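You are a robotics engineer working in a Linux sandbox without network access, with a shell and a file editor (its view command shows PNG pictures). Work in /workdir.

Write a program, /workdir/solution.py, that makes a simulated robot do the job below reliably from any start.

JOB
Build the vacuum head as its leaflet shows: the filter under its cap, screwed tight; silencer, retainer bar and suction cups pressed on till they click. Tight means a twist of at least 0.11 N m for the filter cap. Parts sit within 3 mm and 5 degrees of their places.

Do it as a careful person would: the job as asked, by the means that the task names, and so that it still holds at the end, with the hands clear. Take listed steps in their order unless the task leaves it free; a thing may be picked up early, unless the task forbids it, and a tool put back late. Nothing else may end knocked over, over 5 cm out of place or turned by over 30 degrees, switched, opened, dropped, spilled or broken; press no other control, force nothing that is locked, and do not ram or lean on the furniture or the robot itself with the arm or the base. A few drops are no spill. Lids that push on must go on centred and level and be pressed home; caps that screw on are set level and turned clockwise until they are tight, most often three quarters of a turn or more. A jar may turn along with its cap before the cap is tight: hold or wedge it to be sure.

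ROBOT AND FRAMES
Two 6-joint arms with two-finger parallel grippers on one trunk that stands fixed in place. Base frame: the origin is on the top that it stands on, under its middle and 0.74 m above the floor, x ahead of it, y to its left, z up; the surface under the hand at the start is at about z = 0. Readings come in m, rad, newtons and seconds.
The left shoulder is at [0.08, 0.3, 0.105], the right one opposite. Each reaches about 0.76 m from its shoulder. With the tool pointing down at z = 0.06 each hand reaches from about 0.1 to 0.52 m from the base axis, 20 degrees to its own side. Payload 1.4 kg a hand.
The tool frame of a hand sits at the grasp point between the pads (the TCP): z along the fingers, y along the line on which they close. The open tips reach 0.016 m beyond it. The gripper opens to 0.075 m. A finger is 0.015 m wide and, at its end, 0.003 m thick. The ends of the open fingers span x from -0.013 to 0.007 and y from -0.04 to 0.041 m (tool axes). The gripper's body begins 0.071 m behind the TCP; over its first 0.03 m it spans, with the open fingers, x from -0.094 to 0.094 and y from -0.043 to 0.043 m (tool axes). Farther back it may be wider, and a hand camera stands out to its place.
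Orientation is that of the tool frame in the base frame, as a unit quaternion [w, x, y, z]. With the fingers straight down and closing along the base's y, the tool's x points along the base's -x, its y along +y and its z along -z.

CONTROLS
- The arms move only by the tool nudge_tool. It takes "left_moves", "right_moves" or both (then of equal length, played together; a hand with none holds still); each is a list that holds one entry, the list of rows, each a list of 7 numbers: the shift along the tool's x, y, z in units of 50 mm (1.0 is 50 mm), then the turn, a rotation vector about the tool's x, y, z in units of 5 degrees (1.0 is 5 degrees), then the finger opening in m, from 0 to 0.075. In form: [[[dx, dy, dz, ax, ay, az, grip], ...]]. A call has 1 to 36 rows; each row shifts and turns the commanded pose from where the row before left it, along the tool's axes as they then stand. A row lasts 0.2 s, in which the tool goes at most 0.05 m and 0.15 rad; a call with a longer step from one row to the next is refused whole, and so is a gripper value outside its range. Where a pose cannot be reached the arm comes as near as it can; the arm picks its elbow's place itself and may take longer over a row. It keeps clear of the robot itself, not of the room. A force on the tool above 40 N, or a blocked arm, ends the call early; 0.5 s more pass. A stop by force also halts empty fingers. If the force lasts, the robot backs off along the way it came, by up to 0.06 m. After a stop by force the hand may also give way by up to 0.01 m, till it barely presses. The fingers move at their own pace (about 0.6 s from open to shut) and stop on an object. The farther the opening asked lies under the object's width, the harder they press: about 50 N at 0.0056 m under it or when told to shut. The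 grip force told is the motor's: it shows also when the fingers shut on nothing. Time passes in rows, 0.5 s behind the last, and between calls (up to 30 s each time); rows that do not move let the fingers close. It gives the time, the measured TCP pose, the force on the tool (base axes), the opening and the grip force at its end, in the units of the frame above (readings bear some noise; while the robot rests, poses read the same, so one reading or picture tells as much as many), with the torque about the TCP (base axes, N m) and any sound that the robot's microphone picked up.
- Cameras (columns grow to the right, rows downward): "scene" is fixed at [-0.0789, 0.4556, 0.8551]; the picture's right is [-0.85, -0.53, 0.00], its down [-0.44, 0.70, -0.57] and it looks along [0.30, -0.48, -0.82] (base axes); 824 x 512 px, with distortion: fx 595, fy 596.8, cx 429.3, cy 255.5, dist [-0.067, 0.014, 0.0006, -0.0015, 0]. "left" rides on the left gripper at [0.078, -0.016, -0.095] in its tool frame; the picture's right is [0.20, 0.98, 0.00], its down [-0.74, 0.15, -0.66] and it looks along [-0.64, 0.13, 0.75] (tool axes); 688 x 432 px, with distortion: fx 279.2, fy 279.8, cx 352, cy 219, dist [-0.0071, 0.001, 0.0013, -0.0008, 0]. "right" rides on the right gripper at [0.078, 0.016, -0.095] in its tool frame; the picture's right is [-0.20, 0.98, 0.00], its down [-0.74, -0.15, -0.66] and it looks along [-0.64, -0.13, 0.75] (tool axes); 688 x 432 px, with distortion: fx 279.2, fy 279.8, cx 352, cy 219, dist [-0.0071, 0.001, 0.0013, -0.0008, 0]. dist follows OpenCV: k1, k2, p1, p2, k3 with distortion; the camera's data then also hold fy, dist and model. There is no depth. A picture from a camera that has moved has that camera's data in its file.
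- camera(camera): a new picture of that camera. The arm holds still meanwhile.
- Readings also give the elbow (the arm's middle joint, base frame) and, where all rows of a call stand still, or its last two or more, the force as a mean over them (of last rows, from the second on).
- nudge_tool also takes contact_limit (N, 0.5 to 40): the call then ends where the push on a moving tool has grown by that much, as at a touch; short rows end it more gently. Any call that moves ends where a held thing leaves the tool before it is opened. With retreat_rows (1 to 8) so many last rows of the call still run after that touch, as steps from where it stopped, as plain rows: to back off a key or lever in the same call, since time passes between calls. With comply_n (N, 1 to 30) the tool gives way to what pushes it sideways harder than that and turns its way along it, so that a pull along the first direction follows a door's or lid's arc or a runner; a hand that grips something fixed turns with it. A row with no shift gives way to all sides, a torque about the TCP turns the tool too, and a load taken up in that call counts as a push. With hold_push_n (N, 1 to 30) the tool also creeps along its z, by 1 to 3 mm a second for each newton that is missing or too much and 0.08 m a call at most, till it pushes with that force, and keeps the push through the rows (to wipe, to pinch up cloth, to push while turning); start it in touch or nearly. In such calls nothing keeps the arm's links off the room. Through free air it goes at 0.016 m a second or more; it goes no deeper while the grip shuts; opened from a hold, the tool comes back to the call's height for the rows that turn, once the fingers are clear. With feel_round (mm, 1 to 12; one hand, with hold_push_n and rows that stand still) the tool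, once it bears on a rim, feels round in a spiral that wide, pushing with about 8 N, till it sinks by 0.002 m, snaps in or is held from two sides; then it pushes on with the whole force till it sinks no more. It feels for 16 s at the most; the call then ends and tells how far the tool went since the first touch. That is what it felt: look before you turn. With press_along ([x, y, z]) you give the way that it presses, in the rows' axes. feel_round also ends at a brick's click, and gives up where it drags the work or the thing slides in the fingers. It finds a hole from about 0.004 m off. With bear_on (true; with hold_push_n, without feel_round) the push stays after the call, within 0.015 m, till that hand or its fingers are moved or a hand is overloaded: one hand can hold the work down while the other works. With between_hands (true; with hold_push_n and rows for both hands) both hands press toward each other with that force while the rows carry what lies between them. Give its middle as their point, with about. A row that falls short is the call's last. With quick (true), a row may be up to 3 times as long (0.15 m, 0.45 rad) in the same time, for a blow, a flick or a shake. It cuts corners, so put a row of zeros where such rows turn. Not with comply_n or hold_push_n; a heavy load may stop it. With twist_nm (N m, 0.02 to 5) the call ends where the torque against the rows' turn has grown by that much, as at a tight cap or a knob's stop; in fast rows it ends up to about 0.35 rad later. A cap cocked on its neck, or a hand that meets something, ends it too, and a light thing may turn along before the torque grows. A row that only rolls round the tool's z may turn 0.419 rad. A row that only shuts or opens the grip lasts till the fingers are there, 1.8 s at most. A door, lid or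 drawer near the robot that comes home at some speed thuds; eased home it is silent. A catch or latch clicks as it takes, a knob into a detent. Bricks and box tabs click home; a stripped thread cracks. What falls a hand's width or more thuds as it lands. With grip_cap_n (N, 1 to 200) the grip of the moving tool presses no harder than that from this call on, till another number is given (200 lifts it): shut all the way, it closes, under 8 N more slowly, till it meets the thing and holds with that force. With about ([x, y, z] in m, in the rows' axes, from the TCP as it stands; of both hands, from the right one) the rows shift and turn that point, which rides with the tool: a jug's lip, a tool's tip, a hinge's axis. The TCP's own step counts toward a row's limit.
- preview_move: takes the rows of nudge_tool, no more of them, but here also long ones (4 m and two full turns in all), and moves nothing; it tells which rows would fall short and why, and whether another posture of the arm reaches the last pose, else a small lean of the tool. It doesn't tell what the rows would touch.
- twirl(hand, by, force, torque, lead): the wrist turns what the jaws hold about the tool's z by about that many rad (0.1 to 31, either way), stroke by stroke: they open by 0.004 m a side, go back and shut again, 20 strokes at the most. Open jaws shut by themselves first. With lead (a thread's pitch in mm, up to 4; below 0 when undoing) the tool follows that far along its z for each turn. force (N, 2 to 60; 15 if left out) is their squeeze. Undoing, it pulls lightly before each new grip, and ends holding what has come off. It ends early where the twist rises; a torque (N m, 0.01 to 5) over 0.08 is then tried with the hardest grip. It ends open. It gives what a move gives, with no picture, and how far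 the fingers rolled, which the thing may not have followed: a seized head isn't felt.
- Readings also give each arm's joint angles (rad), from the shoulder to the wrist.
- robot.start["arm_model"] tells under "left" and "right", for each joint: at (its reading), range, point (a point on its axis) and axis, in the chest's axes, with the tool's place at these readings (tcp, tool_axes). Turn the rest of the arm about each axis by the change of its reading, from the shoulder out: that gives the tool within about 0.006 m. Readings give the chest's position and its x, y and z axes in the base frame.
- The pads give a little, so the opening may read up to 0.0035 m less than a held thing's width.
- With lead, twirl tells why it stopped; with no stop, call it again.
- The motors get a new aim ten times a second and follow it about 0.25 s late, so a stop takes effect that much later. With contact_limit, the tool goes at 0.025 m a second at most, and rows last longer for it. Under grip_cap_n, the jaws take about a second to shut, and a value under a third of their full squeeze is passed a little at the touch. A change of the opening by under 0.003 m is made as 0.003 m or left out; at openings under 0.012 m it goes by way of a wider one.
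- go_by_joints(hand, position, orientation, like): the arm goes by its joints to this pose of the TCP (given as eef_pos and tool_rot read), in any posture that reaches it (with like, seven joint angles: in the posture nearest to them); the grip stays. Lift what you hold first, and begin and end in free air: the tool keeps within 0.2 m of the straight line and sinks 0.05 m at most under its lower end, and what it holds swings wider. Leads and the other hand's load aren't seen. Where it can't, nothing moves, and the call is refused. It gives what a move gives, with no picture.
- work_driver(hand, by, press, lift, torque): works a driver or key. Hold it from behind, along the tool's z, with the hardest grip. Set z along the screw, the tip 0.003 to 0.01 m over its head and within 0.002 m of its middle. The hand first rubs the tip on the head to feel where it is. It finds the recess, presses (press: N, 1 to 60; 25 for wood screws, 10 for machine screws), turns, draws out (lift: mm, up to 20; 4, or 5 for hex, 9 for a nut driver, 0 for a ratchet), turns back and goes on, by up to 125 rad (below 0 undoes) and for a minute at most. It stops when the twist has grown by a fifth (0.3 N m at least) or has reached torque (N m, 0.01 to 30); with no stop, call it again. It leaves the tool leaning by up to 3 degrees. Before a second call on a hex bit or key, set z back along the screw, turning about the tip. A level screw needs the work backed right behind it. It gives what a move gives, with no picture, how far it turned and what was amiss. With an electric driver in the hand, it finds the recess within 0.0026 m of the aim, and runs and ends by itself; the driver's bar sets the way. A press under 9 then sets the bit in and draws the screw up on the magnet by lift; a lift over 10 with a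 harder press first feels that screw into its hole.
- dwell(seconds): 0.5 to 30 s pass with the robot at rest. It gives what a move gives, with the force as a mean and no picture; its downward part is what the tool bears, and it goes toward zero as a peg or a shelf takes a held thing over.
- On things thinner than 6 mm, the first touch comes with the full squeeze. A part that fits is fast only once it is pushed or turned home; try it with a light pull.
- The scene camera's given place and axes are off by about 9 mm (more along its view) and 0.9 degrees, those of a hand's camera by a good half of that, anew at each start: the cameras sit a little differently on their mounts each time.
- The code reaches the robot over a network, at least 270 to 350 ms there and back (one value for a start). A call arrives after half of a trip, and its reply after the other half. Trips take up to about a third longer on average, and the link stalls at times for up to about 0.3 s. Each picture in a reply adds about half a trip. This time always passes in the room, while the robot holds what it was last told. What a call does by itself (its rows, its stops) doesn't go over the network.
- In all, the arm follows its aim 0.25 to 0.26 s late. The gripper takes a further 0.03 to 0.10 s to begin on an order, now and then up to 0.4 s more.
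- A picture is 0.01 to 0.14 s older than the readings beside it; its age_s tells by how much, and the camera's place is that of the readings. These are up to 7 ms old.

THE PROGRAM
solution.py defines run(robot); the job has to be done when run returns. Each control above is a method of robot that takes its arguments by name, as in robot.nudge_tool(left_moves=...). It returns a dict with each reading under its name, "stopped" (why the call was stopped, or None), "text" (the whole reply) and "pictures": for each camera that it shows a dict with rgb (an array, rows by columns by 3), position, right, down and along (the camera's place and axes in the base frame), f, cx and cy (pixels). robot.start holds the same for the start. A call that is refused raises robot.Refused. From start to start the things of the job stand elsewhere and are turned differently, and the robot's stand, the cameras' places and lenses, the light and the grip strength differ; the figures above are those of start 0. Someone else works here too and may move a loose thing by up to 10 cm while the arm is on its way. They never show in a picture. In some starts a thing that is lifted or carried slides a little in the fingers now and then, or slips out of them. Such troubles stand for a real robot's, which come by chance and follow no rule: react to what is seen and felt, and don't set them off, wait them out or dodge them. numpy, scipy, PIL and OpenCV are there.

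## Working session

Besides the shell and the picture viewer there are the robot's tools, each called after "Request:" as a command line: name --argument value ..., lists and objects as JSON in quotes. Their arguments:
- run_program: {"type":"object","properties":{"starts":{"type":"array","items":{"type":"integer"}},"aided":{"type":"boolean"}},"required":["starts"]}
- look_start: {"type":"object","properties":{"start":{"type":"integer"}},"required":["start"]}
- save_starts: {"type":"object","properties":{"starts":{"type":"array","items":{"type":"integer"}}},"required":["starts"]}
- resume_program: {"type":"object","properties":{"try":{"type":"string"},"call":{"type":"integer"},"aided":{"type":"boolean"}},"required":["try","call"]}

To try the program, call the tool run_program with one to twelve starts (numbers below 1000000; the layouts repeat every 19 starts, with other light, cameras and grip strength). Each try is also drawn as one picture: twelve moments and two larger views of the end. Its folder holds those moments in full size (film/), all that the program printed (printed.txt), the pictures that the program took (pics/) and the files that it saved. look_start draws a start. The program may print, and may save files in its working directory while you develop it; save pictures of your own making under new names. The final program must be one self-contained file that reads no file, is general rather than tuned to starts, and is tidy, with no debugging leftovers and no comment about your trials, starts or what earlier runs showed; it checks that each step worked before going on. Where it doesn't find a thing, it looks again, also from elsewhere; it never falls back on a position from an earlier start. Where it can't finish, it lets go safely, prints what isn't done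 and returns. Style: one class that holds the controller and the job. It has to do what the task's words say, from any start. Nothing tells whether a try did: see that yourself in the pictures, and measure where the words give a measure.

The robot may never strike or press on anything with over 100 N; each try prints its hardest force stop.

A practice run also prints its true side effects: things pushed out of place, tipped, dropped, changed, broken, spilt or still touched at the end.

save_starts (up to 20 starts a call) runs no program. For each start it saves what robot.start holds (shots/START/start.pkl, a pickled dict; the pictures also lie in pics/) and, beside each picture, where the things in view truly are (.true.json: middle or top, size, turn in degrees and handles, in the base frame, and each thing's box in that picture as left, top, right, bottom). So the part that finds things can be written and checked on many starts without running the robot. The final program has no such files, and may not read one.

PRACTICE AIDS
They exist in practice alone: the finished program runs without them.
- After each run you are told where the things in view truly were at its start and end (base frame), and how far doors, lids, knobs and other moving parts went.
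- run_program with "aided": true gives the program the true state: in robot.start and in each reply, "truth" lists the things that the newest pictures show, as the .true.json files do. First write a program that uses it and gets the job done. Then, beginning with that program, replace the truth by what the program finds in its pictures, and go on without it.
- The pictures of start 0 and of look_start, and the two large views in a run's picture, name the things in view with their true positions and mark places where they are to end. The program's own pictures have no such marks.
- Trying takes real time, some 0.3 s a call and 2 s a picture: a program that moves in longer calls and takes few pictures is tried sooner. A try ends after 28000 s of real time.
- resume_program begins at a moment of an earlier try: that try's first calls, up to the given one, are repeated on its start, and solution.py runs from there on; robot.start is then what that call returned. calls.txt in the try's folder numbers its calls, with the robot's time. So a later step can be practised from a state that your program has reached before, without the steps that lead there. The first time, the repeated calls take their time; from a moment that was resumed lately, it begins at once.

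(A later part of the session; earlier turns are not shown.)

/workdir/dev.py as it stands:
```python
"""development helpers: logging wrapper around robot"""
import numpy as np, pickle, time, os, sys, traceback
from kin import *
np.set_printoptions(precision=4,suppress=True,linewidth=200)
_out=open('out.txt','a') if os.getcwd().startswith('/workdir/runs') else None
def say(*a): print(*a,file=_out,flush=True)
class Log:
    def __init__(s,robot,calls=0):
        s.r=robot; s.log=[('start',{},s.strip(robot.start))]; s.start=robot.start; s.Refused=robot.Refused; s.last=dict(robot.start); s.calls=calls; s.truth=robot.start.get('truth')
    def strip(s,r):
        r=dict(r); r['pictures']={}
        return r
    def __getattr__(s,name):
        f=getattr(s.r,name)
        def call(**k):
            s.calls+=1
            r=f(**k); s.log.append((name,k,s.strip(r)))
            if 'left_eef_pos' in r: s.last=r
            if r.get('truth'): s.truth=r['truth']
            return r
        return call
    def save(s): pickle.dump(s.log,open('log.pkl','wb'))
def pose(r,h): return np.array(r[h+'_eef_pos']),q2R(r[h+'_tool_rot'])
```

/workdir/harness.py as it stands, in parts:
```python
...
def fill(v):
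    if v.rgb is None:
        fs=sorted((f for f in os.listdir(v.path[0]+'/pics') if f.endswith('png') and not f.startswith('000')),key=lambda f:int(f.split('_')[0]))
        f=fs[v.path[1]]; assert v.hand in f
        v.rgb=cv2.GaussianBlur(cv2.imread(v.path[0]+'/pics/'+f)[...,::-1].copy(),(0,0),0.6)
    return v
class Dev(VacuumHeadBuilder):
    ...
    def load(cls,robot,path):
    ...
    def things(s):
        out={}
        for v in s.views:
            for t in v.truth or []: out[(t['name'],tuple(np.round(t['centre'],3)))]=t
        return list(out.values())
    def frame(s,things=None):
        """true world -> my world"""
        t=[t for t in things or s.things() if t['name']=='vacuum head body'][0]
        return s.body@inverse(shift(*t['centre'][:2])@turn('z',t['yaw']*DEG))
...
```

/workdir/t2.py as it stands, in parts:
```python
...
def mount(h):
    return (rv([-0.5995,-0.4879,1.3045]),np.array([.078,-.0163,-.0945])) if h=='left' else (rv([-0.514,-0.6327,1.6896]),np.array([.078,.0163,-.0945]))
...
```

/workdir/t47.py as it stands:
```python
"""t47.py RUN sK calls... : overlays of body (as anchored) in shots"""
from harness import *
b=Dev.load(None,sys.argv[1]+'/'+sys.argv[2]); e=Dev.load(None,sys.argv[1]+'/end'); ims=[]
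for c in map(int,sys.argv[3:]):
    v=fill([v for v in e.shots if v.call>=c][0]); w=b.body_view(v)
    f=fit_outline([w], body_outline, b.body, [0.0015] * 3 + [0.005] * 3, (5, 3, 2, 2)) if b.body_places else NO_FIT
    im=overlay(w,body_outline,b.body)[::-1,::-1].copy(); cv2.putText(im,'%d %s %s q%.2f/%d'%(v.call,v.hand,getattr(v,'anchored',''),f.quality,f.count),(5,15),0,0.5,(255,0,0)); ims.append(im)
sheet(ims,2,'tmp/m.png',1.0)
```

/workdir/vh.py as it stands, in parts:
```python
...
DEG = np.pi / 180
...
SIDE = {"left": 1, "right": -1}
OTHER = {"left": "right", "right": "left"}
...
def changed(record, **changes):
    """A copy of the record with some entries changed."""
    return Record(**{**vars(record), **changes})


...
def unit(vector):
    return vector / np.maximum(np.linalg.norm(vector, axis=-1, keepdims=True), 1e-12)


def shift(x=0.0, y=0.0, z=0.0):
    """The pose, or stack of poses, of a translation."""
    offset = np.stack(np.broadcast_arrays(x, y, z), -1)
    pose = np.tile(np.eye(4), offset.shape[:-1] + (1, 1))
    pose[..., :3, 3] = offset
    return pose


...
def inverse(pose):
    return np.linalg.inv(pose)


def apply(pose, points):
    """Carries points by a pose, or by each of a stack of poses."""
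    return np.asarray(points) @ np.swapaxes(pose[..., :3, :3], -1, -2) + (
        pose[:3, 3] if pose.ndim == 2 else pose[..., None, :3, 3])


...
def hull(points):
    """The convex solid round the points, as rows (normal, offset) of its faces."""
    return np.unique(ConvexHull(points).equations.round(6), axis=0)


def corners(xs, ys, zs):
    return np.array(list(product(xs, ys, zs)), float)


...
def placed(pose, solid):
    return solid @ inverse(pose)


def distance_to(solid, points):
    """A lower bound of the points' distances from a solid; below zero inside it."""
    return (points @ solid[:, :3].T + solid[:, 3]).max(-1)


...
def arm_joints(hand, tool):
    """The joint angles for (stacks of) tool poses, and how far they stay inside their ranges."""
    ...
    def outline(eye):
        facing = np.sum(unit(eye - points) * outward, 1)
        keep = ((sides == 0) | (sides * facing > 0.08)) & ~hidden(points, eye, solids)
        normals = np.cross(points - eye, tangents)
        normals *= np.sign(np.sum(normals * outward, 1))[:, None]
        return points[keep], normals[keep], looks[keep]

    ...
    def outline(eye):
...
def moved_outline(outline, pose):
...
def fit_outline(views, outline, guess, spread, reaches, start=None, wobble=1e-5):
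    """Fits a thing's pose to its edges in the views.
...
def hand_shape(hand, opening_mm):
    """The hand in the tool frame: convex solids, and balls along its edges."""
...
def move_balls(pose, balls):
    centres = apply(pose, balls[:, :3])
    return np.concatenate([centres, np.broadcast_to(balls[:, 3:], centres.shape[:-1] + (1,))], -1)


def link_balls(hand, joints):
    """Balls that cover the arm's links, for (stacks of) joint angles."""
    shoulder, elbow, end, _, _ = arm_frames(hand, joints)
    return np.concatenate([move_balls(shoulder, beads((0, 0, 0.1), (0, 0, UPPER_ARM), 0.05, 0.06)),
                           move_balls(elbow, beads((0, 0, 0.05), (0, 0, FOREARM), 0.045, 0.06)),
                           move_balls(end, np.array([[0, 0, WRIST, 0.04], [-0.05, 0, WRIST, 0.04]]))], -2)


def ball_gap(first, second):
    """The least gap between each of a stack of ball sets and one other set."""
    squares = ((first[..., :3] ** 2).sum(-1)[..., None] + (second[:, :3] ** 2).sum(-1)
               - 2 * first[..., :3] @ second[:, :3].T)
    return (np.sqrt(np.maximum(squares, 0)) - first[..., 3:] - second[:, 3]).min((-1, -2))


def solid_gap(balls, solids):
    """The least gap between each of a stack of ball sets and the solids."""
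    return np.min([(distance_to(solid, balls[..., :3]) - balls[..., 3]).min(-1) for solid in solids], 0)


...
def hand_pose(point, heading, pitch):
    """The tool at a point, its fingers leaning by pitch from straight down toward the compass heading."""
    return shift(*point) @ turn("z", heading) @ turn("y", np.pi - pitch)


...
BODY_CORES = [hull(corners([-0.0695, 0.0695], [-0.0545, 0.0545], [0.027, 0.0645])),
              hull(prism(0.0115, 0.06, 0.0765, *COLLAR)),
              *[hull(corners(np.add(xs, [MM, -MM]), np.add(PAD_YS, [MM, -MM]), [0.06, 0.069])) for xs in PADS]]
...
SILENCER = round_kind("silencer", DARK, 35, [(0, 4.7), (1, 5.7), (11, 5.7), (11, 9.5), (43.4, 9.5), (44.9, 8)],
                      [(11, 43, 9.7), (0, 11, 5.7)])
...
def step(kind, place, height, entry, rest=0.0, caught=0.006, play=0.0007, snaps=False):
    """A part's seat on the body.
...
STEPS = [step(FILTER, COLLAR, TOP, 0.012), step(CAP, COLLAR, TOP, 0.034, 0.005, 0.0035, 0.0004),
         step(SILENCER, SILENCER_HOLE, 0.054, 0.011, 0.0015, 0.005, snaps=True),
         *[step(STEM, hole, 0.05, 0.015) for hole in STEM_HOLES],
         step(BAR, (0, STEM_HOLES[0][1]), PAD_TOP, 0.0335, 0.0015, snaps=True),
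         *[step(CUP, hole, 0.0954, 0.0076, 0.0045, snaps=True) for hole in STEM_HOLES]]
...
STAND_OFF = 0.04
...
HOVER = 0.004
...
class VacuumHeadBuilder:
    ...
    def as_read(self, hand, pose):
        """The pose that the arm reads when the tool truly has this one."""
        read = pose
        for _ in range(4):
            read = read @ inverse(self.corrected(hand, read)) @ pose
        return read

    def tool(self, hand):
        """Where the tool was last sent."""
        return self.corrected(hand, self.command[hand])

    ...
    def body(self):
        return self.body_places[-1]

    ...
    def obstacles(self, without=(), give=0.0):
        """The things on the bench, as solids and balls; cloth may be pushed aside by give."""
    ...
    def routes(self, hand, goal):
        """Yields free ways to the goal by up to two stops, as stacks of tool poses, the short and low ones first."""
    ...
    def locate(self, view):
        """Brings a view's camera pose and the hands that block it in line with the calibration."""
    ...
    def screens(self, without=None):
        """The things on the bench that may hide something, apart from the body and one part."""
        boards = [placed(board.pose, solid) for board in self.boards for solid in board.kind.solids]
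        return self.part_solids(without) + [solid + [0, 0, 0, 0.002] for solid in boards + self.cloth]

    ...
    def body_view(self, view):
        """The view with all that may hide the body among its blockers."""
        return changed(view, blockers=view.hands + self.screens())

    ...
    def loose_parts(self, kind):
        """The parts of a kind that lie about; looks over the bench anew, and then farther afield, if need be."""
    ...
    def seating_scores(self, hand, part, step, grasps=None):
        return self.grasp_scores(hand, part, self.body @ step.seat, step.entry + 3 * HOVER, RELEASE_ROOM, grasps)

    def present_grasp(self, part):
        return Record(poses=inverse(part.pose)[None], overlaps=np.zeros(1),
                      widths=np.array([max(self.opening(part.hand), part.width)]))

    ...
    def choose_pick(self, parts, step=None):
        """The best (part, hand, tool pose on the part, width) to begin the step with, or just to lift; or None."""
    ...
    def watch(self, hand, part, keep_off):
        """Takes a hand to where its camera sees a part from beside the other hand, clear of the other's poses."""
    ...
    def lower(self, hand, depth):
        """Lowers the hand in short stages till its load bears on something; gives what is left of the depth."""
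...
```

```bash
cd /workdir; export OMP_NUM_THREADS=1 OPENBLAS_NUM_THREADS=1; sed -n '/#1039/,/#1107/p' runs/031_start18/out.txt | cut -c1-200 | head -60; cat t31.py; python3 t31.py 031_start18 1050 1092 | cut -c1-250; python3 t47.py 031_start18 s11 1057 1058 1059 1074 1091 1092
```

```text
  #1039 t1880 cpu253 hand_over suction cup suction cup
    held 2 ['-', '-'] d [-1.3 -0.1  1. ] ang 0.2 q0.11/112 at [-152.8  -64.2  153.4] true [-151.9  -64.   153. ] tilt 137
    take right True w 18.3 of 20.8 N 14.4 err [ 0.5 -0.1 -0.2] tilt 77 h 156 q0.96/50
  #1054 t1913 cpu255 insert suction cup suction cup T[122  28 110]
    #1059 t1931 cpu256 watch left suction cup L3
    lined 5 [False, False] q0.76/66 miss [ 0.7  0.4 -0.7] at [ 41.3 -31.4 118.3] true [ 43.7 -29.5 118. ] tilt 1
    #1078 t1956 cpu258 lower right 0.0064
      #1079 lag [ 0.5 -0.5 -1.4] z 116.7 F [ 0.  -0.1  0.5] Tz 0.04 w 0.0195
      #1080 lag [1.  1.2 1.2] z 116.3 F [-0.2 -0.5  1.2] Tz -0.03 w 0.0195
      #1081 lag [0.7 1.4 3.9] z 116.0 F [ 0.1 -0.2  1.8] Tz -0.01 w 0.0195
      -> 0.0021
  #1081 t1963 cpu258 push suction cup
    #1082 lag [0.4 1.7 4.2] z 116.3 F [-0.1 -0.2  1.2] Tz 0.0 w 0.0192
    #1083 lag [ 5.2 17.7 34. ] z 112.4 F [-0.3 -0.5  8.4] Tz 0.0 w 0.0192
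    #1084 lag [ 7.7 30.9 49.8] z 107.4 F [ 0.3  1.9 11.3] Tz 0.0 w 0.0192
    #1085 lag [11.6 44.5 65.1] z 103.4 F [ 0.6  2.6 15.2] Tz -0.01 w 0.0192
    #1086 !! ["right hand out of reach, approached as far as the arm can: row 2 (row 2: the arm would meet the robot's body; short by 0.004 m and 0.017 rad)"] None
    #1086 lag [15.7 62.1 80.7] z 101.6 F [-0.5 -2.7 21.7] Tz -0.04 w 0.0192
    #1087 !! ["right hand out of reach, approached as far as the arm can: row 1 (row 1: the arm would meet the robot's body; short by 0.013 m and 0.052 rad)"] None
    #1087 lag [0. 0. 0.] z 101.7 F [-0.7 -3.  21.9] Tz -0.03 w 0.0192
    #1088 lag [ 1.6 -4.5 -3. ] z 101.0 F [-0.6 -3.5 20.7] Tz 0.01 w 0.0192
  #1090 !! ["right hand out of reach, approached as far as the arm can: row 2 (row 2: the arm would meet the robot's body; short by 0.01 m and 0.0 rad)"] None
  SETBACK the body is no longer there
#1092 t1976 cpu258 mount_part suction cup
  seat offset None q ['q0.06/104', 'q0.05/117'] true [ 13.3 -30.9 107. ] tilt 2
  #1094 t1976 cpu259 watch left suction cup L1
  #1096 t1987 cpu260 watch right suction cup L1
  SETBACK the body has been moved
#1099 t1993 cpu261 mount_part suction cup
  seat offset None q ['q0.12/143', 'q0.08/143'] true [ 14.2 -31.6 107. ] tilt 2
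  #1101 t1993 cpu261 watch left suction cup L1
  #1103 t2000 cpu262 watch right suction cup L1
  seat offset None q ['q0.08/120', 'q0.07/120'] true [ 14.2 -31.6 107. ] tilt 2
  SETBACK it is not in its place
#1107 t2004 cpu263 mount_part suction cup
"""t31.py RUN first last: calls with poses, commanded end pose integrated from the rows"""
from harness import *
L=pickle.load(open('runs/%s/log.pkl'%sys.argv[1],'rb')); off=int(sys.argv[4]) if len(sys.argv)>4 else 0
def P(r,h):
    T=shift(*r[h+'_eef_pos']); T[:3,:3]=Rotation.from_quat(np.roll(r[h+'_tool_rot'],-1)).as_matrix(); return T
prev=lambda c:next(L[i][2] for i in range(c-off-1,-1,-1) if 'left_eef_pos' in L[i][2])
for c in range(int(sys.argv[2]),int(sys.argv[3])+1):
    n,k,r=L[c-off]
    if n!='nudge_tool': continue
    h='left' if 'left_moves' in k else 'right'; rows=np.array(k[h+'_moves'][0]); T=P(prev(c),h)
    for row in rows: T=T@to_pose(row[:6]*np.repeat([0.05,5*DEG],3))
    print(c,h,len(rows),'to',(T[:3,3]*1000).round(),'at',(np.array(r[h+'_eef_pos'])*1000).round(),'q',arm_joints(h,P(r,h))[0].round(2),'w',r[h+'_gripper_width'],'other',(np.array(r[OTHER[h]+'_eef_pos'])*1000).round(),[l[:110] for l in r['text'].splitlines() if not l.startswith(('time','left_','right_','chest','left j','right j'))])
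1050 right 1 to [333.  68. 158.] at [332.  68. 160.] q [ 0.55  0.58  1.63  0.49 -1.32  1.46] w 0.0324 other [303.  96. 179.] ['stops so far: 1, the hardest at 40 N']
1051 right 5 to [325.  86. 155.] at [324.  85. 155.] q [ 0.59  0.57  1.68  0.3  -1.3   1.6 ] w 0.0324 other [303.  96. 179.] ['stops so far: 1, the hardest at 40 N']
1052 right 2 to [324.  85. 155.] at [325.  85. 155.] q [ 0.59  0.58  1.68  0.3  -1.3   1.61] w 0.0183 other [303.  95. 178.] ['stops so far: 1, the hardest at 40 N']
1053 left 2 to [303.  95. 178.] at [302.  95. 178.] q [-0.95 -0.39  2.16  0.78 -0.22  1.85] w 0.0234 other [325.  86. 154.] ['stops so far: 1, the hardest at 40 N']
1054 left 4 to [283. 107. 211.] at [284. 106. 211.] q [-0.99 -0.45  2.06  0.95 -0.25  1.81] w 0.0234 other [325.  86. 154.] ['stops so far: 1, the hardest at 40 N']
1056 left 32 to [233. 420. 172.] at [232. 420. 171.] q [ 0.59 -0.25  1.84  1.34  0.03  0.17] w 0.0234 other [325.  86. 154.] ['stops so far: 1, the hardest at 40 N']
1058 right 29 to [134.  23. 125.] at [133.  24. 125.] q [ 1.28 -0.55  2.74 -0.33 -0.15 -0.03] w 0.0192 other [231. 420. 171.] ['stops so far: 1, the hardest at 40 N']
1059 left 2 to [231. 420. 171.] at [231. 420. 171.] q [ 0.6  -0.25  1.84  1.34  0.03  0.17] w 0.075 other [133.  24. 125.] ['stops so far: 1, the hardest at 40 N']
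1061 left 32 to [177.  58. 204.] at [177.  57. 205.] q [-0.71 -0.29  1.91  1.31  0.93  1.87] w 0.075 other [133.  24. 125.] ['stops so far: 1, the hardest at 40 N']
1064 right 8 to [134.  24. 117.] at [134.  23. 117.] q [ 1.27 -0.54  2.76 -0.35 -0.16 -0.03] w 0.0195 other [177.  57. 205.] ['stops so far: 1, the hardest at 40 N']
1067 right 8 to [135.  24. 117.] at [135.  24. 117.] q [ 1.26 -0.52  2.76 -0.37 -0.17 -0.03] w 0.0195 other [177.  57. 205.] ['stops so far: 1, the hardest at 40 N']
1070 right 8 to [134.  24. 117.] at [134.  24. 117.] q [ 1.27 -0.53  2.76 -0.37 -0.16 -0.03] w 0.0195 other [177.  57. 205.] ['stops so far: 1, the hardest at 40 N']
1073 right 8 to [134.  23. 117.] at [134.  22. 117.] q [ 1.27 -0.54  2.75 -0.33 -0.15 -0.04] w 0.0195 other [177.  57. 205.] ['stops so far: 1, the hardest at 40 N']
1076 right 8 to [134.  23. 117.] at [134.  23. 116.] q [ 1.27 -0.53  2.76 -0.35 -0.16 -0.04] w 0.0195 other [177.  57. 205.] ['stops so far: 1, the hardest at 40 N']
1079 right 4 to [134.  23. 113.] at [135.  24. 112.] q [ 1.27 -0.52  2.77 -0.38 -0.16 -0.04] w 0.0195 other [177.  57. 205.] ['stops so far: 1, the hardest at 40 N']
1080 right 4 to [135.  24. 110.] at [135.  25. 112.] q [ 1.27 -0.51  2.78 -0.4  -0.16 -0.04] w 0.0195 other [177.  57. 205.] ['stops so far: 1, the hardest at 40 N']
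1081 right 4 to [135.  25. 109.] at [135.  26. 112.] q [ 1.27 -0.51  2.79 -0.42 -0.16 -0.04] w 0.0195 other [177.  57. 205.] ['stops so far: 1, the hardest at 40 N']
1082 right 2 to [135.  26. 112.] at [135.  26. 112.] q [ 1.27 -0.5   2.79 -0.43 -0.16 -0.03] w 0.0192 other [177.  57. 205.] ['stops so far: 1, the hardest at 40 N']
1083 right 4 to [130.   8.  78.] at [136.  23. 108.] q [ 1.27 -0.51  2.79 -0.41 -0.16 -0.04] w 0.0192 other [177.  57. 205.] ['stops so far: 1, the hardest at 40 N']
1084 right 4 to [133.  11.  85.] at [135.  22. 103.] q [ 1.27 -0.5   2.79 -0.4  -0.16 -0.04] w 0.0192 other [177.  57. 205.] ['stops so far: 1, the hardest at 40 N']
1085 right 4 to [132.   9.  81.] at [135.  19.  99.] q [ 1.27 -0.51  2.8  -0.38 -0.15 -0.04] w 0.0192 other [177.  57. 205.] ['stops so far: 1, the hardest at 40 N']
1086 right 4 to [132.   6.  77.] at [134.  18.  97.] q [ 1.27 -0.5   2.79 -0.37 -0.15 -0.04] w 0.0192 other [177.  57. 205.] ["right hand out of reach, approached as far as the arm can: row 2 (row 2: the arm would meet the robot's body; ", 'stops so 
1087 right 4 to [131.   6.  75.] at [134.  18.  98.] q [ 1.27 -0.5   2.79 -0.37 -0.14 -0.04] w 0.0192 other [177.  57. 205.] ["right hand out of reach, approached as far as the arm can: row 1 (row 1: the arm would meet the robot's body; ", 'stops so 
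1088 right 8 to [134.  24. 100.] at [136.  20.  97.] q [ 1.26 -0.49  2.82 -0.44 -0.16 -0.04] w 0.0192 other [177.  57. 205.] ['stops so far: 1, the hardest at 40 N']
1089 right 2 to [136.  20.  97.] at [133.  11.  79.] q [ 1.27 -0.48  2.82 -0.37 -0.16 -0.06] w 0.0273 other [177.  57. 205.] ['stops so far: 1, the hardest at 40 N']
1090 right 4 to [128. -27.  92.] at [132.   4.  81.] q [ 1.26 -0.53  2.83 -0.32 -0.17 -0.07] w 0.0273 other [177.  57. 205.] ["right hand out of reach, approached as far as the arm can: row 2 (row 2: the arm would meet the robot's body; ", 'stops so 
```

View /workdir/tmp/m.png

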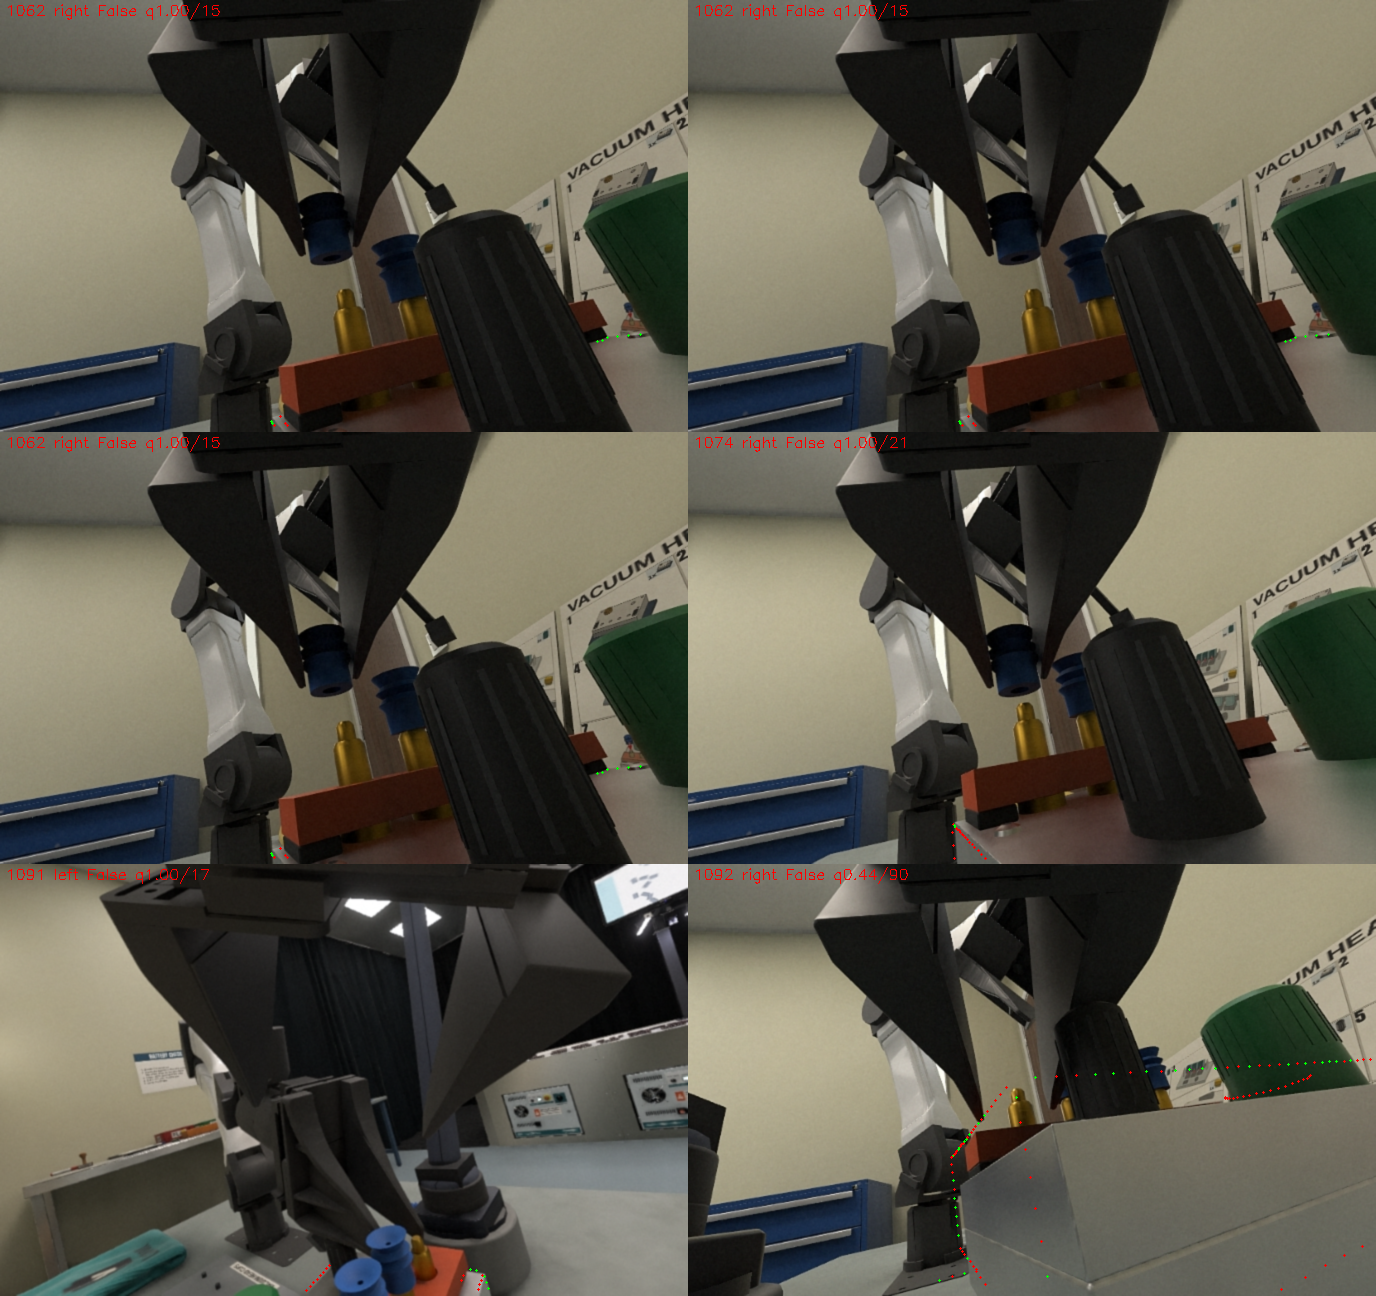

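```bash
cd /workdir; export OMP_NUM_THREADS=1 OPENBLAS_NUM_THREADS=1
cat > t48.py <<'EOF'
from harness import *
import re,glob
for k in range(19):
    try: b=_b=Dev.load(None,'../tmp/map%d'%k)
    except Exception as e: print(k,e); continue
    import sv; s=sv.load(k); T=s.things(); F=s.frame(); out=[]
    for t in T:
        if 'leaflet' in t['name']:
            foot=apply(F,np.array([t['centre'][0]-t['size'][1]/2,t['centre'][1],0.0])); out.append('%.1f'%(distance_to(b.leaflets,foot)*1000))
    print(k,out,end='; ')
print()
for f in sorted(glob.glob('runs/031_*/out.txt')):
    s=open(f).read(); out=[]
    for m in re.finditer(r'push (\w+).*\n((?:.* (?:lag|!!) .*\n)+)',s):
        L=m[2].splitlines(); zs=[float(re.search(r' z ([\d.]+)',l)[1]) for l in L if ' lag ' in l]; Fs=[float(re.search(r'F \[\s*\S+\s+\S+\s+([-\d.]+)',l)[1]) for l in L if ' lag ' in l]
        k=[i for i,l in enumerate(L) if 'snap' in l]
        out.append('%s%s %.1f/%.1f F%.0f>%.0f'%(m[1][:3],'' if k else '!',zs[0]-zs[-3],zs[0]-zs[-2],max(Fs),Fs[-1]))
    print(f[5:17],' | '.join(out))
EOF
python3 t48.py
```

```text
0 ['2.3', '0.7', '3.8']; 1 ['6.4', '2.1', '-2.3']; 2 []; 3 ['1.6', '1.9']; 4 ['0.8', '2.0', '3.2']; 5 ['0.8', '2.7']; 6 ['0.8', '2.7']; 7 ['2.6', '0.5']; 8 ['3.4', '2.1']; 9 ['1.0', '1.1']; 10 ['3.0', '3.1']; 11 ['3.2', '3.3']; 12 ['1.6', '2.1']; 13 ['2.1', '0.7', '-0.8']; 14 ['1.3', '-0.2', '2.8']; 15 ['2.1']; 16 ['3.6', '1.3']; 17 ['2.3', '3.6']; 18 ['-1.2', '0.3', '1.7']; 
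031_start11/ sil 2.5/4.3 F17>2 | ret 4.2/7.1 F20>11 | suc 2.7/6.0 F10>4 | suc 3.2/6.4 F12>6 | suc 6.0/9.1 F15>2 | suc 6.8/10.2 F12>3
031_start12/ sil 2.2/3.7 F13>7 | ret 4.9/7.4 F23>6 | suc 3.8/6.0 F11>-1 | suc 2.2/4.5 F12>5 | suc 4.2/7.0 F12>2 | suc 3.5/6.0 F11>6
031_start13/ sil! 13.9/14.9 F32>29 | sil 1.5/2.5 F16>3 | ret 2.7/4.4 F20>2 | suc 3.4/6.3 F12>7 | suc 2.4/5.4 F11>3 | suc 3.2/6.0 F14>0 | suc 4.6/7.3 F11>1
031_start14/ sil 2.2/3.6 F11>-0
031_start15/ sil 0.8/1.4 F17>5 | ret 2.3/3.9 F15>2 | suc 5.6/8.4 F12>7 | suc 5.3/8.1 F11>5 | suc 3.8/6.2 F13>5 | suc 2.6/5.9 F12>6
031_start16/ sil 2.2/4.5 F13>5 | ret 2.6/4.6 F22>7 | suc 3.2/6.5 F9>4 | suc 5.3/8.2 F15>2 | suc 3.5/7.5 F12>6 | suc 4.4/7.4 F13>0
031_start17/ sil 2.0/3.8 F14>6 | ret 3.2/4.7 F21>10 | suc 3.6/7.3 F11>6 | suc 4.2/7.4 F11>2 | suc 2.6/5.7 F11>3 | suc 3.2/5.9 F12>2
031_start18/ sil 4.8/7.1 F16>6 | ret 2.8/3.9 F19>6 | suc 4.1/6.5 F10>-1 | suc 2.1/4.7 F10>1 | suc 3.7/5.9 F12>-2 | suc! 14.7/14.6 F22>21
031_start8/o sil 2.8/6.6 F14>10 | ret 1.6/2.8 F15>4 | suc 4.5/7.3 F16>0 | suc 4.3/7.8 F11>1 | suc 5.9/8.6 F13>2 | suc 3.7/7.6 F11>3
```

```bash
cd /workdir; export OMP_NUM_THREADS=1 OPENBLAS_NUM_THREADS=1; cat > t49.py <<'EOF'
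from harness import *
b=Dev.load(None,'031_start15/s2'); step=STEPS[2]
part,hand,G,w,room=b.choose_pick(b.loose_parts(SILENCER),step)
part.hand,part.pose,part.width=hand,inverse(G),w; b.held[hand]=part; b.reading[hand+'_gripper_width']=0.0184
o=OTHER[hand]; b.command[o]=hand_pose((0.22,0.42*SIDE[o],0.17),0.4*SIDE[o],10*DEG); b.reading[o+'_gripper_width']=0.075
tools,scores=b.seating_scores(hand,part,step,b.present_grasp(part)); T=tools[scores.argmax(),0]; above=shift(z=step.entry+3*HOVER)@T
b.command[hand]=b.as_read(hand,above); print(hand,T.round(2),scores.T.round(1))
def travel(h,goal,onward=()):
    r=[len(w) for w in islice(b.routes(h,goal),3)]; print('travel',(goal[:3,3]*1000).round(),((goal@b.mount[h])[:3,3]*1000).round(),r); return False
b.travel=travel
_c=b.clearance
def cl(*a,**k):
    g=_c(*a,**k)
    if len(g)>320: print('n',len(g),(g>0.016).sum(),(g>0.008).sum(), (_c(*a)>0.016).sum())
    return g
b.clearance=cl
b.watch(o,part,[above,T,T@shift(z=-STAND_OFF)])
EOF
python3 t49.py
```

```text
right [[-0.68  0.71 -0.18  0.16]
 [ 0.69  0.7   0.18  0.17]
 [ 0.26  0.   -0.97  0.09]
 [ 0.    0.    0.    1.  ]] [[-inf -inf  3.4 -inf -inf -inf -inf -inf -inf -inf  3.9 -inf -inf -inf -inf -inf -inf -inf -inf -inf -inf -inf -inf -inf]]
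n 1075 1 2 434
travel [215. 245.  77.] [186. 358.  78.] [26, 28, 27]
```

```bash
cd /workdir; export OMP_NUM_THREADS=1 OPENBLAS_NUM_THREADS=1; cat > t50.py <<'EOF'
from harness import *
def joined(outlines):
    return lambda eye: tuple(np.vstack(column) for column in zip(*(outline(eye) for outline in outlines)))
for run in sys.argv[1:]:
    e=Dev.load(None,run+'/end'); rows=[]
    for k in range(1,12):
        try: b=Dev.load(None,run+'/s%d'%k); n=Dev.load(None,run+'/s%d'%(k+1)) if k<11 else e
        except FileNotFoundError: break
        vs=[v for v in e.shots if b.robot.calls<v.call<=n.robot.calls and hasattr(v,'anchored')][:4]
        seated=[moved_outline(o.kind.outline,o.pose) for o in b.parts if o.mounted]; O=joined([body_outline,*seated])
        for v in vs:
            fill(v); hands=v.hands; v.fix=np.eye(4); b.locate(v)
            held=[placed(v.tool,hull(corners([-.015,.015],[-.015,.015],[-.01,.04])))] if v.opening<0.035 else []
            w=b.body_view(v); w.blockers=w.blockers+held
            A=changed(v,blockers=v.hands+held+[s+[0,0,0,0.0012] for s in b.screens()]+[placed(b.body,s) for s in BODY_CORES])
            t0=time.process_time(); f=fit_outline([w],body_outline,b.body,[0.0015]*3+[0.005]*3,(5,3,2,2))
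            t1=time.process_time(); g=fit_outline([A],O,b.body,[0.0015]*3+[0.005]*3,(5,3,2,2))
            t2=time.process_time(); h=fit_outline([A],O,b.body,[0.002]*3+[0.008]*3,(14,9,5,3,2,2))
            p=np.r_[STEPS[k].seat[:2,3],0.1]; d=lambda x:(apply(x.pose,p)-apply(b.body,p))*1000
            rows.append((k,v.call,f.quality,f.count,g.quality,g.count,h.quality,np.linalg.norm(d(f)),np.linalg.norm((d(g)-d(f))[:2]),np.linalg.norm((d(h)-d(g))[:2]),t1-t0,t2-t1))
            v.rgb=None
    R=np.array(rows); print(run,len(R),'median',np.median(R,0)[2:].round(2),'90%',np.percentile(R,90,0)[7:10].round(2))
    for r in R:
        if r[2]<0.65 or r[3]<35 or r[4]<0.65 or r[8]>0.7 or r[9]>0.5: print('   ',r[:-2].round(2))
EOF
python3 t50.py 031_start11 031_start12 031_start18 > tmp/d0.txt 2>&1 & python3 t50.py 031_start13 031_start16 031_start8 > tmp/d1.txt 2>&1; wait; cat tmp/d0.txt tmp/d1.txt
```

```text
031_start11 44 median [  0.88 116.5    0.79 296.     0.79   0.63   0.39   0.05   0.03   0.06] 90% [0.9  0.89 0.24]
    [  3.   379.     0.89 188.     0.87 167.     0.92   0.87   0.82   0.27]
    [  3.   382.     0.87 191.     0.86 167.     0.89   0.91   0.7    0.23]
    [  4.   413.     0.91 118.     0.84 251.     0.83   0.62   0.72   0.07]
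    [  4.   414.     0.75 154.     0.78 338.     0.78   0.5    0.74   0.02]
    [  4.   417.     0.76 154.     0.78 338.     0.78   0.65   0.82   0.02]
    [  6.   495.     0.83  29.     0.62 284.     0.67   0.35   0.88   0.17]
    [  6.   496.     0.72  75.     0.77 287.     0.78   0.65   1.1    0.02]
    [  6.   498.     0.71   7.     0.67 266.     0.64   1.1    0.84   0.07]
    [  6.   499.     0.77  75.     0.82 255.     0.82   0.72   1.13   0.15]
    [  7.   540.     0.43 115.     0.5  323.     0.48   0.78   0.59   0.24]
    [  7.   541.     0.78 149.     0.79 551.     0.79   0.14   0.97   0.06]
    [  7.   543.     0.47 118.     0.53 333.     0.52   0.93   0.58   0.2 ]
    [  7.   544.     0.76 149.     0.77 551.     0.78   0.24   1.08   0.1 ]
    [ 10.   665.     0.97  35.     0.79 294.     0.79   0.2    0.89   0.05]
    [ 10.   666.     0.88  34.     0.78 455.     0.74   0.77   0.4    0.16]
    [ 11.   702.     0.85  59.     0.66 530.     0.67   0.62   0.35   0.95]
    [ 11.   705.     0.88  58.     0.66 531.     0.65   0.83   0.41   1.  ]
031_start12 44 median [  0.91 101.5    0.79 332.     0.79   0.62   0.43   0.05   0.03   0.06] 90% [1.18 0.86 0.51]
    [  1.   167.     0.88  77.     0.91  94.     0.93   1.7    0.76   0.17]
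    [  2.   275.     0.73  26.     0.69  78.     0.66   0.19   0.81   1.54]
    [  2.   276.     0.88  67.     0.81  83.     0.79   0.83   0.86   0.56]
    [  2.   278.     0.88  26.     0.65  57.     0.7    0.81   0.55   0.4 ]
    [  2.   279.     0.93  59.     0.84  67.     0.79   0.52   0.85   0.25]
    [  5.   381.     0.85  82.     0.72 352.     0.72   0.83   1.13   2.07]
    [  5.   384.     0.95  44.     0.65 294.     0.66   1.27   1.8    2.48]
    [  7.   574.     0.54 136.     0.52 345.     0.53   0.6    0.48   0.19]
    [  7.   577.     0.59 141.     0.53 331.     0.56   0.64   0.71   0.1 ]
    [  8.   627.     0.73  11.     0.68 335.     0.71   0.56   0.49   0.03]
    [  8.   630.     0.82  11.     0.66 330.     0.67   0.35   0.72   0.01]
    [ 10.   703.     1.    36.     0.8  276.     0.8    2.59   1.31   0.03]
    [ 10.   706.     0.97  35.     0.67 303.     0.73   1.29   1.34   0.56]
    [ 11.   739.     0.95  19.     0.73 283.     0.71   0.26   0.71   0.08]
    [ 11.   742.     1.    19.     0.69 294.     0.71   0.5    0.8    0.12]
031_start18 44 median [  0.88 123.     0.79 274.5    0.81   1.35   0.38   0.07   0.03   0.06] 90% [2.63 0.96 0.49]
    [  1.   399.     0.86  99.     0.82 139.     0.82   1.28   0.85   0.04]
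    [  1.   402.     0.88 124.     0.85 165.     0.85   1.7    1.1    0.  ]
    [  2.   492.     0.89 290.     0.88 160.     0.93   4.1    0.15   0.77]
    [  2.   495.     0.88 290.     0.92 167.     0.92   4.06   0.28   0.83]
    [  4.   571.     0.93 167.     0.89 168.     0.89   2.12   0.87   0.16]
    [  5.   703.     0.86 225.     0.96 204.     0.97   4.38   0.81   0.06]
    [  6.   821.     0.79 248.     0.79 389.     0.82   1.97   0.52   0.52]
    [  7.   851.     0.27 113.     0.44 310.     0.45   1.55   0.37   0.13]
    [  7.   854.     0.31 108.     0.48 289.     0.45   1.6    0.63   0.26]
    [  8.   928.     0.76  50.     0.72 216.     0.73   1.81   0.73   0.11]
    [  8.   931.     0.76  51.     0.69 220.     0.74   1.73   0.81   0.83]
    [  9.   967.     0.81  43.     0.64 443.     0.67   1.2    0.2    0.04]
    [  10.   1001.      0.97   69.      0.77  428.      0.76    0.98    0.71    0.07]
    [  10.   1002.      0.87   46.      0.66  500.      0.66    1.19    1.01    0.06]
    [  10.   1004.      0.9    70.      0.78  409.      0.78    0.75    1.02    0.05]
    [  10.   1005.      0.89   46.      0.59  474.      0.64    1.34    0.69    0.38]
    [  11.   1062.      1.     15.      0.6   348.      0.63    1.36    1.43    1.04]
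    [  11.   1063.      0.95   21.      0.73  209.      0.69    1.65    0.71    0.  ]
    [  11.   1065.      1.     19.      0.51  337.      0.52    0.58    0.19    0.02]
    [  11.   1066.      0.95   21.      0.73  211.      0.75    1.65    0.99    0.42]
031_start13 44 median [  0.89 119.     0.79 296.     0.8    0.6    0.34   0.07   0.03   0.06] 90% [2.81 0.64 0.59]
    [  3.   384.     0.97 143.     0.81 275.     0.83   0.4    0.12   0.52]
    [  3.   387.     0.96 131.     0.81 268.     0.85   0.15   0.2    1.04]
    [  4.   436.     0.8  119.     0.74 280.     0.74   1.18   1.42   0.1 ]
    [  4.   439.     0.79 119.     0.72 280.     0.7    1.13   1.27   0.12]
    [  6.   522.     0.82 123.     0.71 414.     0.67   1.35   0.42   0.62]
    [  6.   525.     0.8  123.     0.71 414.     0.67   1.37   0.27   0.74]
    [  7.   564.     0.65  49.     0.52 294.     0.49   1.1    0.51   0.11]
    [  7.   567.     0.65  51.     0.51 290.     0.48   0.58   0.4    0.05]
    [ 10.   687.     0.8  167.     0.71 454.     0.72   2.87   0.19   0.93]
    [ 10.   690.     0.77 167.     0.69 454.     0.72   2.88   0.18   0.87]
    [ 11.   725.     0.79  33.     0.8  285.     0.81   0.1    0.07   0.05]
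    [ 11.   726.     0.66 133.     0.65 431.     0.67   2.8    1.88   0.15]
    [ 11.   729.     0.65 133.     0.63 430.     0.67   2.82   1.91   0.26]
031_start16 44 median [  0.9  118.5    0.81 334.     0.81   0.67   0.25   0.05   0.03   0.06] 90% [1.46 1.24 0.23]
    [  3.   403.     0.78 121.     0.84 174.     0.85   0.49   0.82   0.21]
    [  3.   406.     0.75 112.     0.86 188.     0.85   0.44   0.73   0.13]
    [  4.   445.     0.9  213.     0.81 420.     0.81   1.09   0.75   0.08]
    [  4.   448.     0.89 213.     0.82 411.     0.81   1.02   0.95   0.08]
    [  5.   484.     0.91 130.     0.83 366.     0.83   1.34   0.85   0.11]
    [  5.   485.     0.82  96.     0.78 216.     0.77   1.66   2.52   0.09]
    [  5.   487.     0.94 127.     0.82 361.     0.81   1.48   0.88   0.06]
    [  5.   488.     0.84  96.     0.8  189.     0.79   1.56   2.78   0.2 ]
    [  7.   564.     0.66 122.     0.63 307.     0.63   0.48   0.57   0.14]
    [  7.   567.     0.63 122.     0.57 309.     0.55   0.46   0.66   0.24]
    [  7.   568.     0.94 112.     0.77 457.     0.77   1.11   0.73   0.01]
    [  8.   614.     0.88  33.     0.63 353.     0.62   0.64   1.06   0.24]
    [  8.   617.     0.94  33.     0.64 350.     0.66   0.68   1.16   0.05]
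    [ 10.   685.     0.96  72.     0.66 558.     0.68   2.6    3.15   0.29]
    [ 10.   688.     0.96  72.     0.65 571.     0.67   2.21   2.81   0.27]
    [ 11.   724.     0.87  92.     0.66 552.     0.68   1.3    1.27   0.04]
    [ 11.   727.     0.89  92.     0.65 550.     0.64   1.23   1.13   0.18]
031_start8 44 median [  0.92 124.5    0.8  349.5    0.8    0.57   0.31   0.03   0.03   0.06] 90% [1.1  0.83 0.15]
    [  2.   314.     0.96  25.     0.8   69.     0.83   0.52   0.36   0.57]
    [  2.   317.     0.92  26.     0.85  54.     0.87   0.34   0.49   0.46]
    [  6.   507.     0.78 137.     0.71 463.     0.72   1.88   2.3    0.04]
    [  6.   510.     0.78 136.     0.73 462.     0.73   1.86   2.42   0.07]
    [  7.   547.     0.95  91.     0.64 351.     0.64   0.42   0.16   0.02]
    [ 10.   664.     0.89  85.     0.77 451.     0.77   0.9    0.97   0.04]
    [ 10.   667.     0.92  84.     0.76 484.     0.77   1.03   0.7    0.09]
    [ 11.   708.     0.92 118.     0.75 589.     0.76   0.57   1.02   0.01]
    [ 11.   711.     0.95 117.     0.75 591.     0.74   0.54   0.88   0.05]
```

```bash
cd /workdir; export OMP_NUM_THREADS=1 OPENBLAS_NUM_THREADS=1; python3 - <<'EOF'
s=open('t50.py').read()
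a=s.index("            rows.append"); 
s=s[:a]+'''            eye=apply(inverse(b.body),v.pose[:3,3]); ray=b.body[:3,:3]@unit(p-eye)
            sp=lambda x:(np.linalg.norm(d(x)-ray*(d(x)@ray)),abs(d(x)@ray))
            if k!=7: rows.append((*sp(f),*sp(g),*sp(h),f.count))
            v.rgb=None
    R=np.array(rows); print(run,len(R),'rms across/along: body, asm, wide',np.sqrt((R**2).mean(0))[:6].round(2),'few',np.sqrt((R[R[:,6]<70]**2).mean(0))[:6].round(2))
'''
open('t51.py','w').write(s)
EOF
python3 t51.py 031_start11 031_start12 031_start17 > tmp/d0.txt 2>&1 & python3 t51.py 031_start13 031_start16 031_start8 > tmp/d1.txt 2>&1; wait; cat tmp/d0.txt tmp/d1.txt; sed -n '/push silencer/,/regrip/p' runs/031_start13/out.txt | head -16 | cut -c1-150; grep -B8 -m1 'push silencer' runs/031_start13/out.txt | cut -c1-170
```

```text
031_start11 40 rms across/along: body, asm, wide [0.54 0.4  0.62 0.52 0.63 0.63] few [0.51 0.44 0.54 0.65 0.55 0.91]
031_start12 40 rms across/along: body, asm, wide [0.65 0.58 0.69 0.49 0.69 0.66] few [0.55 0.8  0.69 0.62 0.68 0.9 ]
031_start17 40 rms across/along: body, asm, wide [0.59 0.48 0.65 0.73 0.67 0.78] few [0.47 0.54 0.59 0.85 0.61 0.86]
031_start13 40 rms across/along: body, asm, wide [1.03 0.5  1.12 0.5  1.1  0.69] few [0.2  0.3  0.33 0.12 0.34 0.21]
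031_start16 40 rms across/along: body, asm, wide [0.8  0.59 0.76 0.76 0.8  0.81] few [0.56 0.23 0.33 0.91 0.38 1.03]
031_start8 40 rms across/along: body, asm, wide [0.57 0.52 0.57 0.6  0.58 0.69] few [0.33 0.51 0.67 0.38 0.67 1.  ]
  #336 t686 cpu76 push silencer
    #337 lag [-0.8 -0.7  2.8] z 101.8 F [ 1.5 -0.7  8.1] Tz 0.15 w 0.0183
    #338 lag [-5.2  6.2 17. ] z 99.1 F [ 2.3  1.7 20.2] Tz 0.53 w 0.0183
    #339 lag [-7.7 10.6 24.7] z 96.0 F [-1.7  4.9 23.2] Tz 0.4 w 0.0183
    #340 lag [-11.   16.7  32. ] z 93.1 F [-2.6  8.  25.9] Tz 0.52 w 0.0183
    #341 lag [-14.   23.2  38.2] z 89.5 F [-6.6 12.6 27.6] Tz 0.33 w 0.0183
    #342 lag [-18.4  30.   45.8] z 87.9 F [-5.6 10.8 29.2] Tz 0.14 w 0.0183
    #343 lag [-22.2  37.4  53.5] z 86.9 F [-6.2 10.4 32.5] Tz 0.12 w 0.0183
    #344 lag [-2.6 -2.1  7.6] z 98.6 F [ 8.7 -6.5 29. ] Tz 1.41 w 0.0183
  seat offset 0.0014 q ['q0.91/118', 'q0.91/118', 'q0.66/125'] true [38.9 30.8 78. ] tilt 0
  #348 t704 cpu76 regrip silencer
  #357 t725 cpu79 push silencer
    #358 lag [0.6 0.  0.9] z 92.1 F [-0.2 -0.7  2. ] Tz -0.01 w 0.0186
    #359 lag [-3.6  3.6  4.5] z 91.3 F [ 0.4 -0.1 11.3] Tz -0.03 w 0.0186
    #360 lag [-5.5  5.6  6.6] z 90.6 F [ 0.4  0.8 15.5] Tz 0.02 w 0.0186
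    #361 !! ['heard: snap'] None
    #319 t659 cpu74 watch left silencer L3
    lined 3 [True, True] q0.77/91 miss [ 0.2  0.6 -0.8] at [40.7 30.8 90.6] true [41.  29.9 91. ] tilt 1
    #332 t678 cpu76 lower right 0.0127
      #333 lag [-1.1 -0.7 -0.8] z 107.1 F [0.2 0.  0. ] Tz 0.01 w 0.0186
      #334 lag [-0.5 -0.6 -0.5] z 104.5 F [-0.   0.2  0.2] Tz 0.01 w 0.0186
      #335 lag [-0.9 -0.5  0. ] z 102.0 F [ 0.1 -1.   3. ] Tz 0.01 w 0.0186
      #336 lag [-0.7 -0.6  2.7] z 101.7 F [ 0.6 -1.   7.5] Tz 0.1 w 0.0186
      -> 0.0044
  #336 t686 cpu76 push silencer
```

```bash
cd /workdir; export OMP_NUM_THREADS=1 OPENBLAS_NUM_THREADS=1; python3 t47.py 031_start13 s2 331 332 346 347; cat > t52.py <<'EOF'
from harness import *
b=Dev.load(None,'031_start13/s2'); e=Dev.load(None,'031_start13/end'); v=[v for v in e.shots if v.call>=331][0]; h=v.hand
sil=[p for p in b.parts if p.kind is SILENCER]; bench=b.obstacles(sil); sh=hand_shape(h,19); print(h,v.tool.round(3))
for dz in (0,-0.005,-0.008,-0.0127):
    T=shift(z=dz)@v.tool; L=link_balls(h,arm_joints(h,T)[0])
    print(dz,'edges-solids %.1f cam-solids %.1f cam-balls %.1f balls-hand %.1f links %.1f'%tuple(1000*x for x in (solid_gap(move_balls(T,sh.edges),bench.solids),solid_gap(move_balls(T,sh.camera),bench.solids),ball_gap(move_balls(T,sh.camera),bench.balls),solid_gap(move_balls(inverse(T),bench.balls),sh.solids),solid_gap(L,bench.solids))))
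EOF
python3 t52.py
```

```text
right [[-0.459  0.749 -0.477  0.177]
 [ 0.512  0.662  0.547  0.01 ]
 [ 0.726  0.006 -0.688  0.11 ]
 [ 0.     0.     0.     1.   ]]
0 edges-solids 20.0 cam-solids 99.0 cam-balls 95.8 balls-hand 16.4 links 75.5
-0.005 edges-solids 15.9 cam-solids 94.0 cam-balls 92.1 balls-hand 15.2 links 70.5
-0.008 edges-solids 12.9 cam-solids 91.0 cam-balls 89.9 balls-hand 14.4 links 67.5
-0.0127 edges-solids 8.4 cam-solids 86.3 cam-balls 86.6 balls-hand 13.3 links 62.8
```

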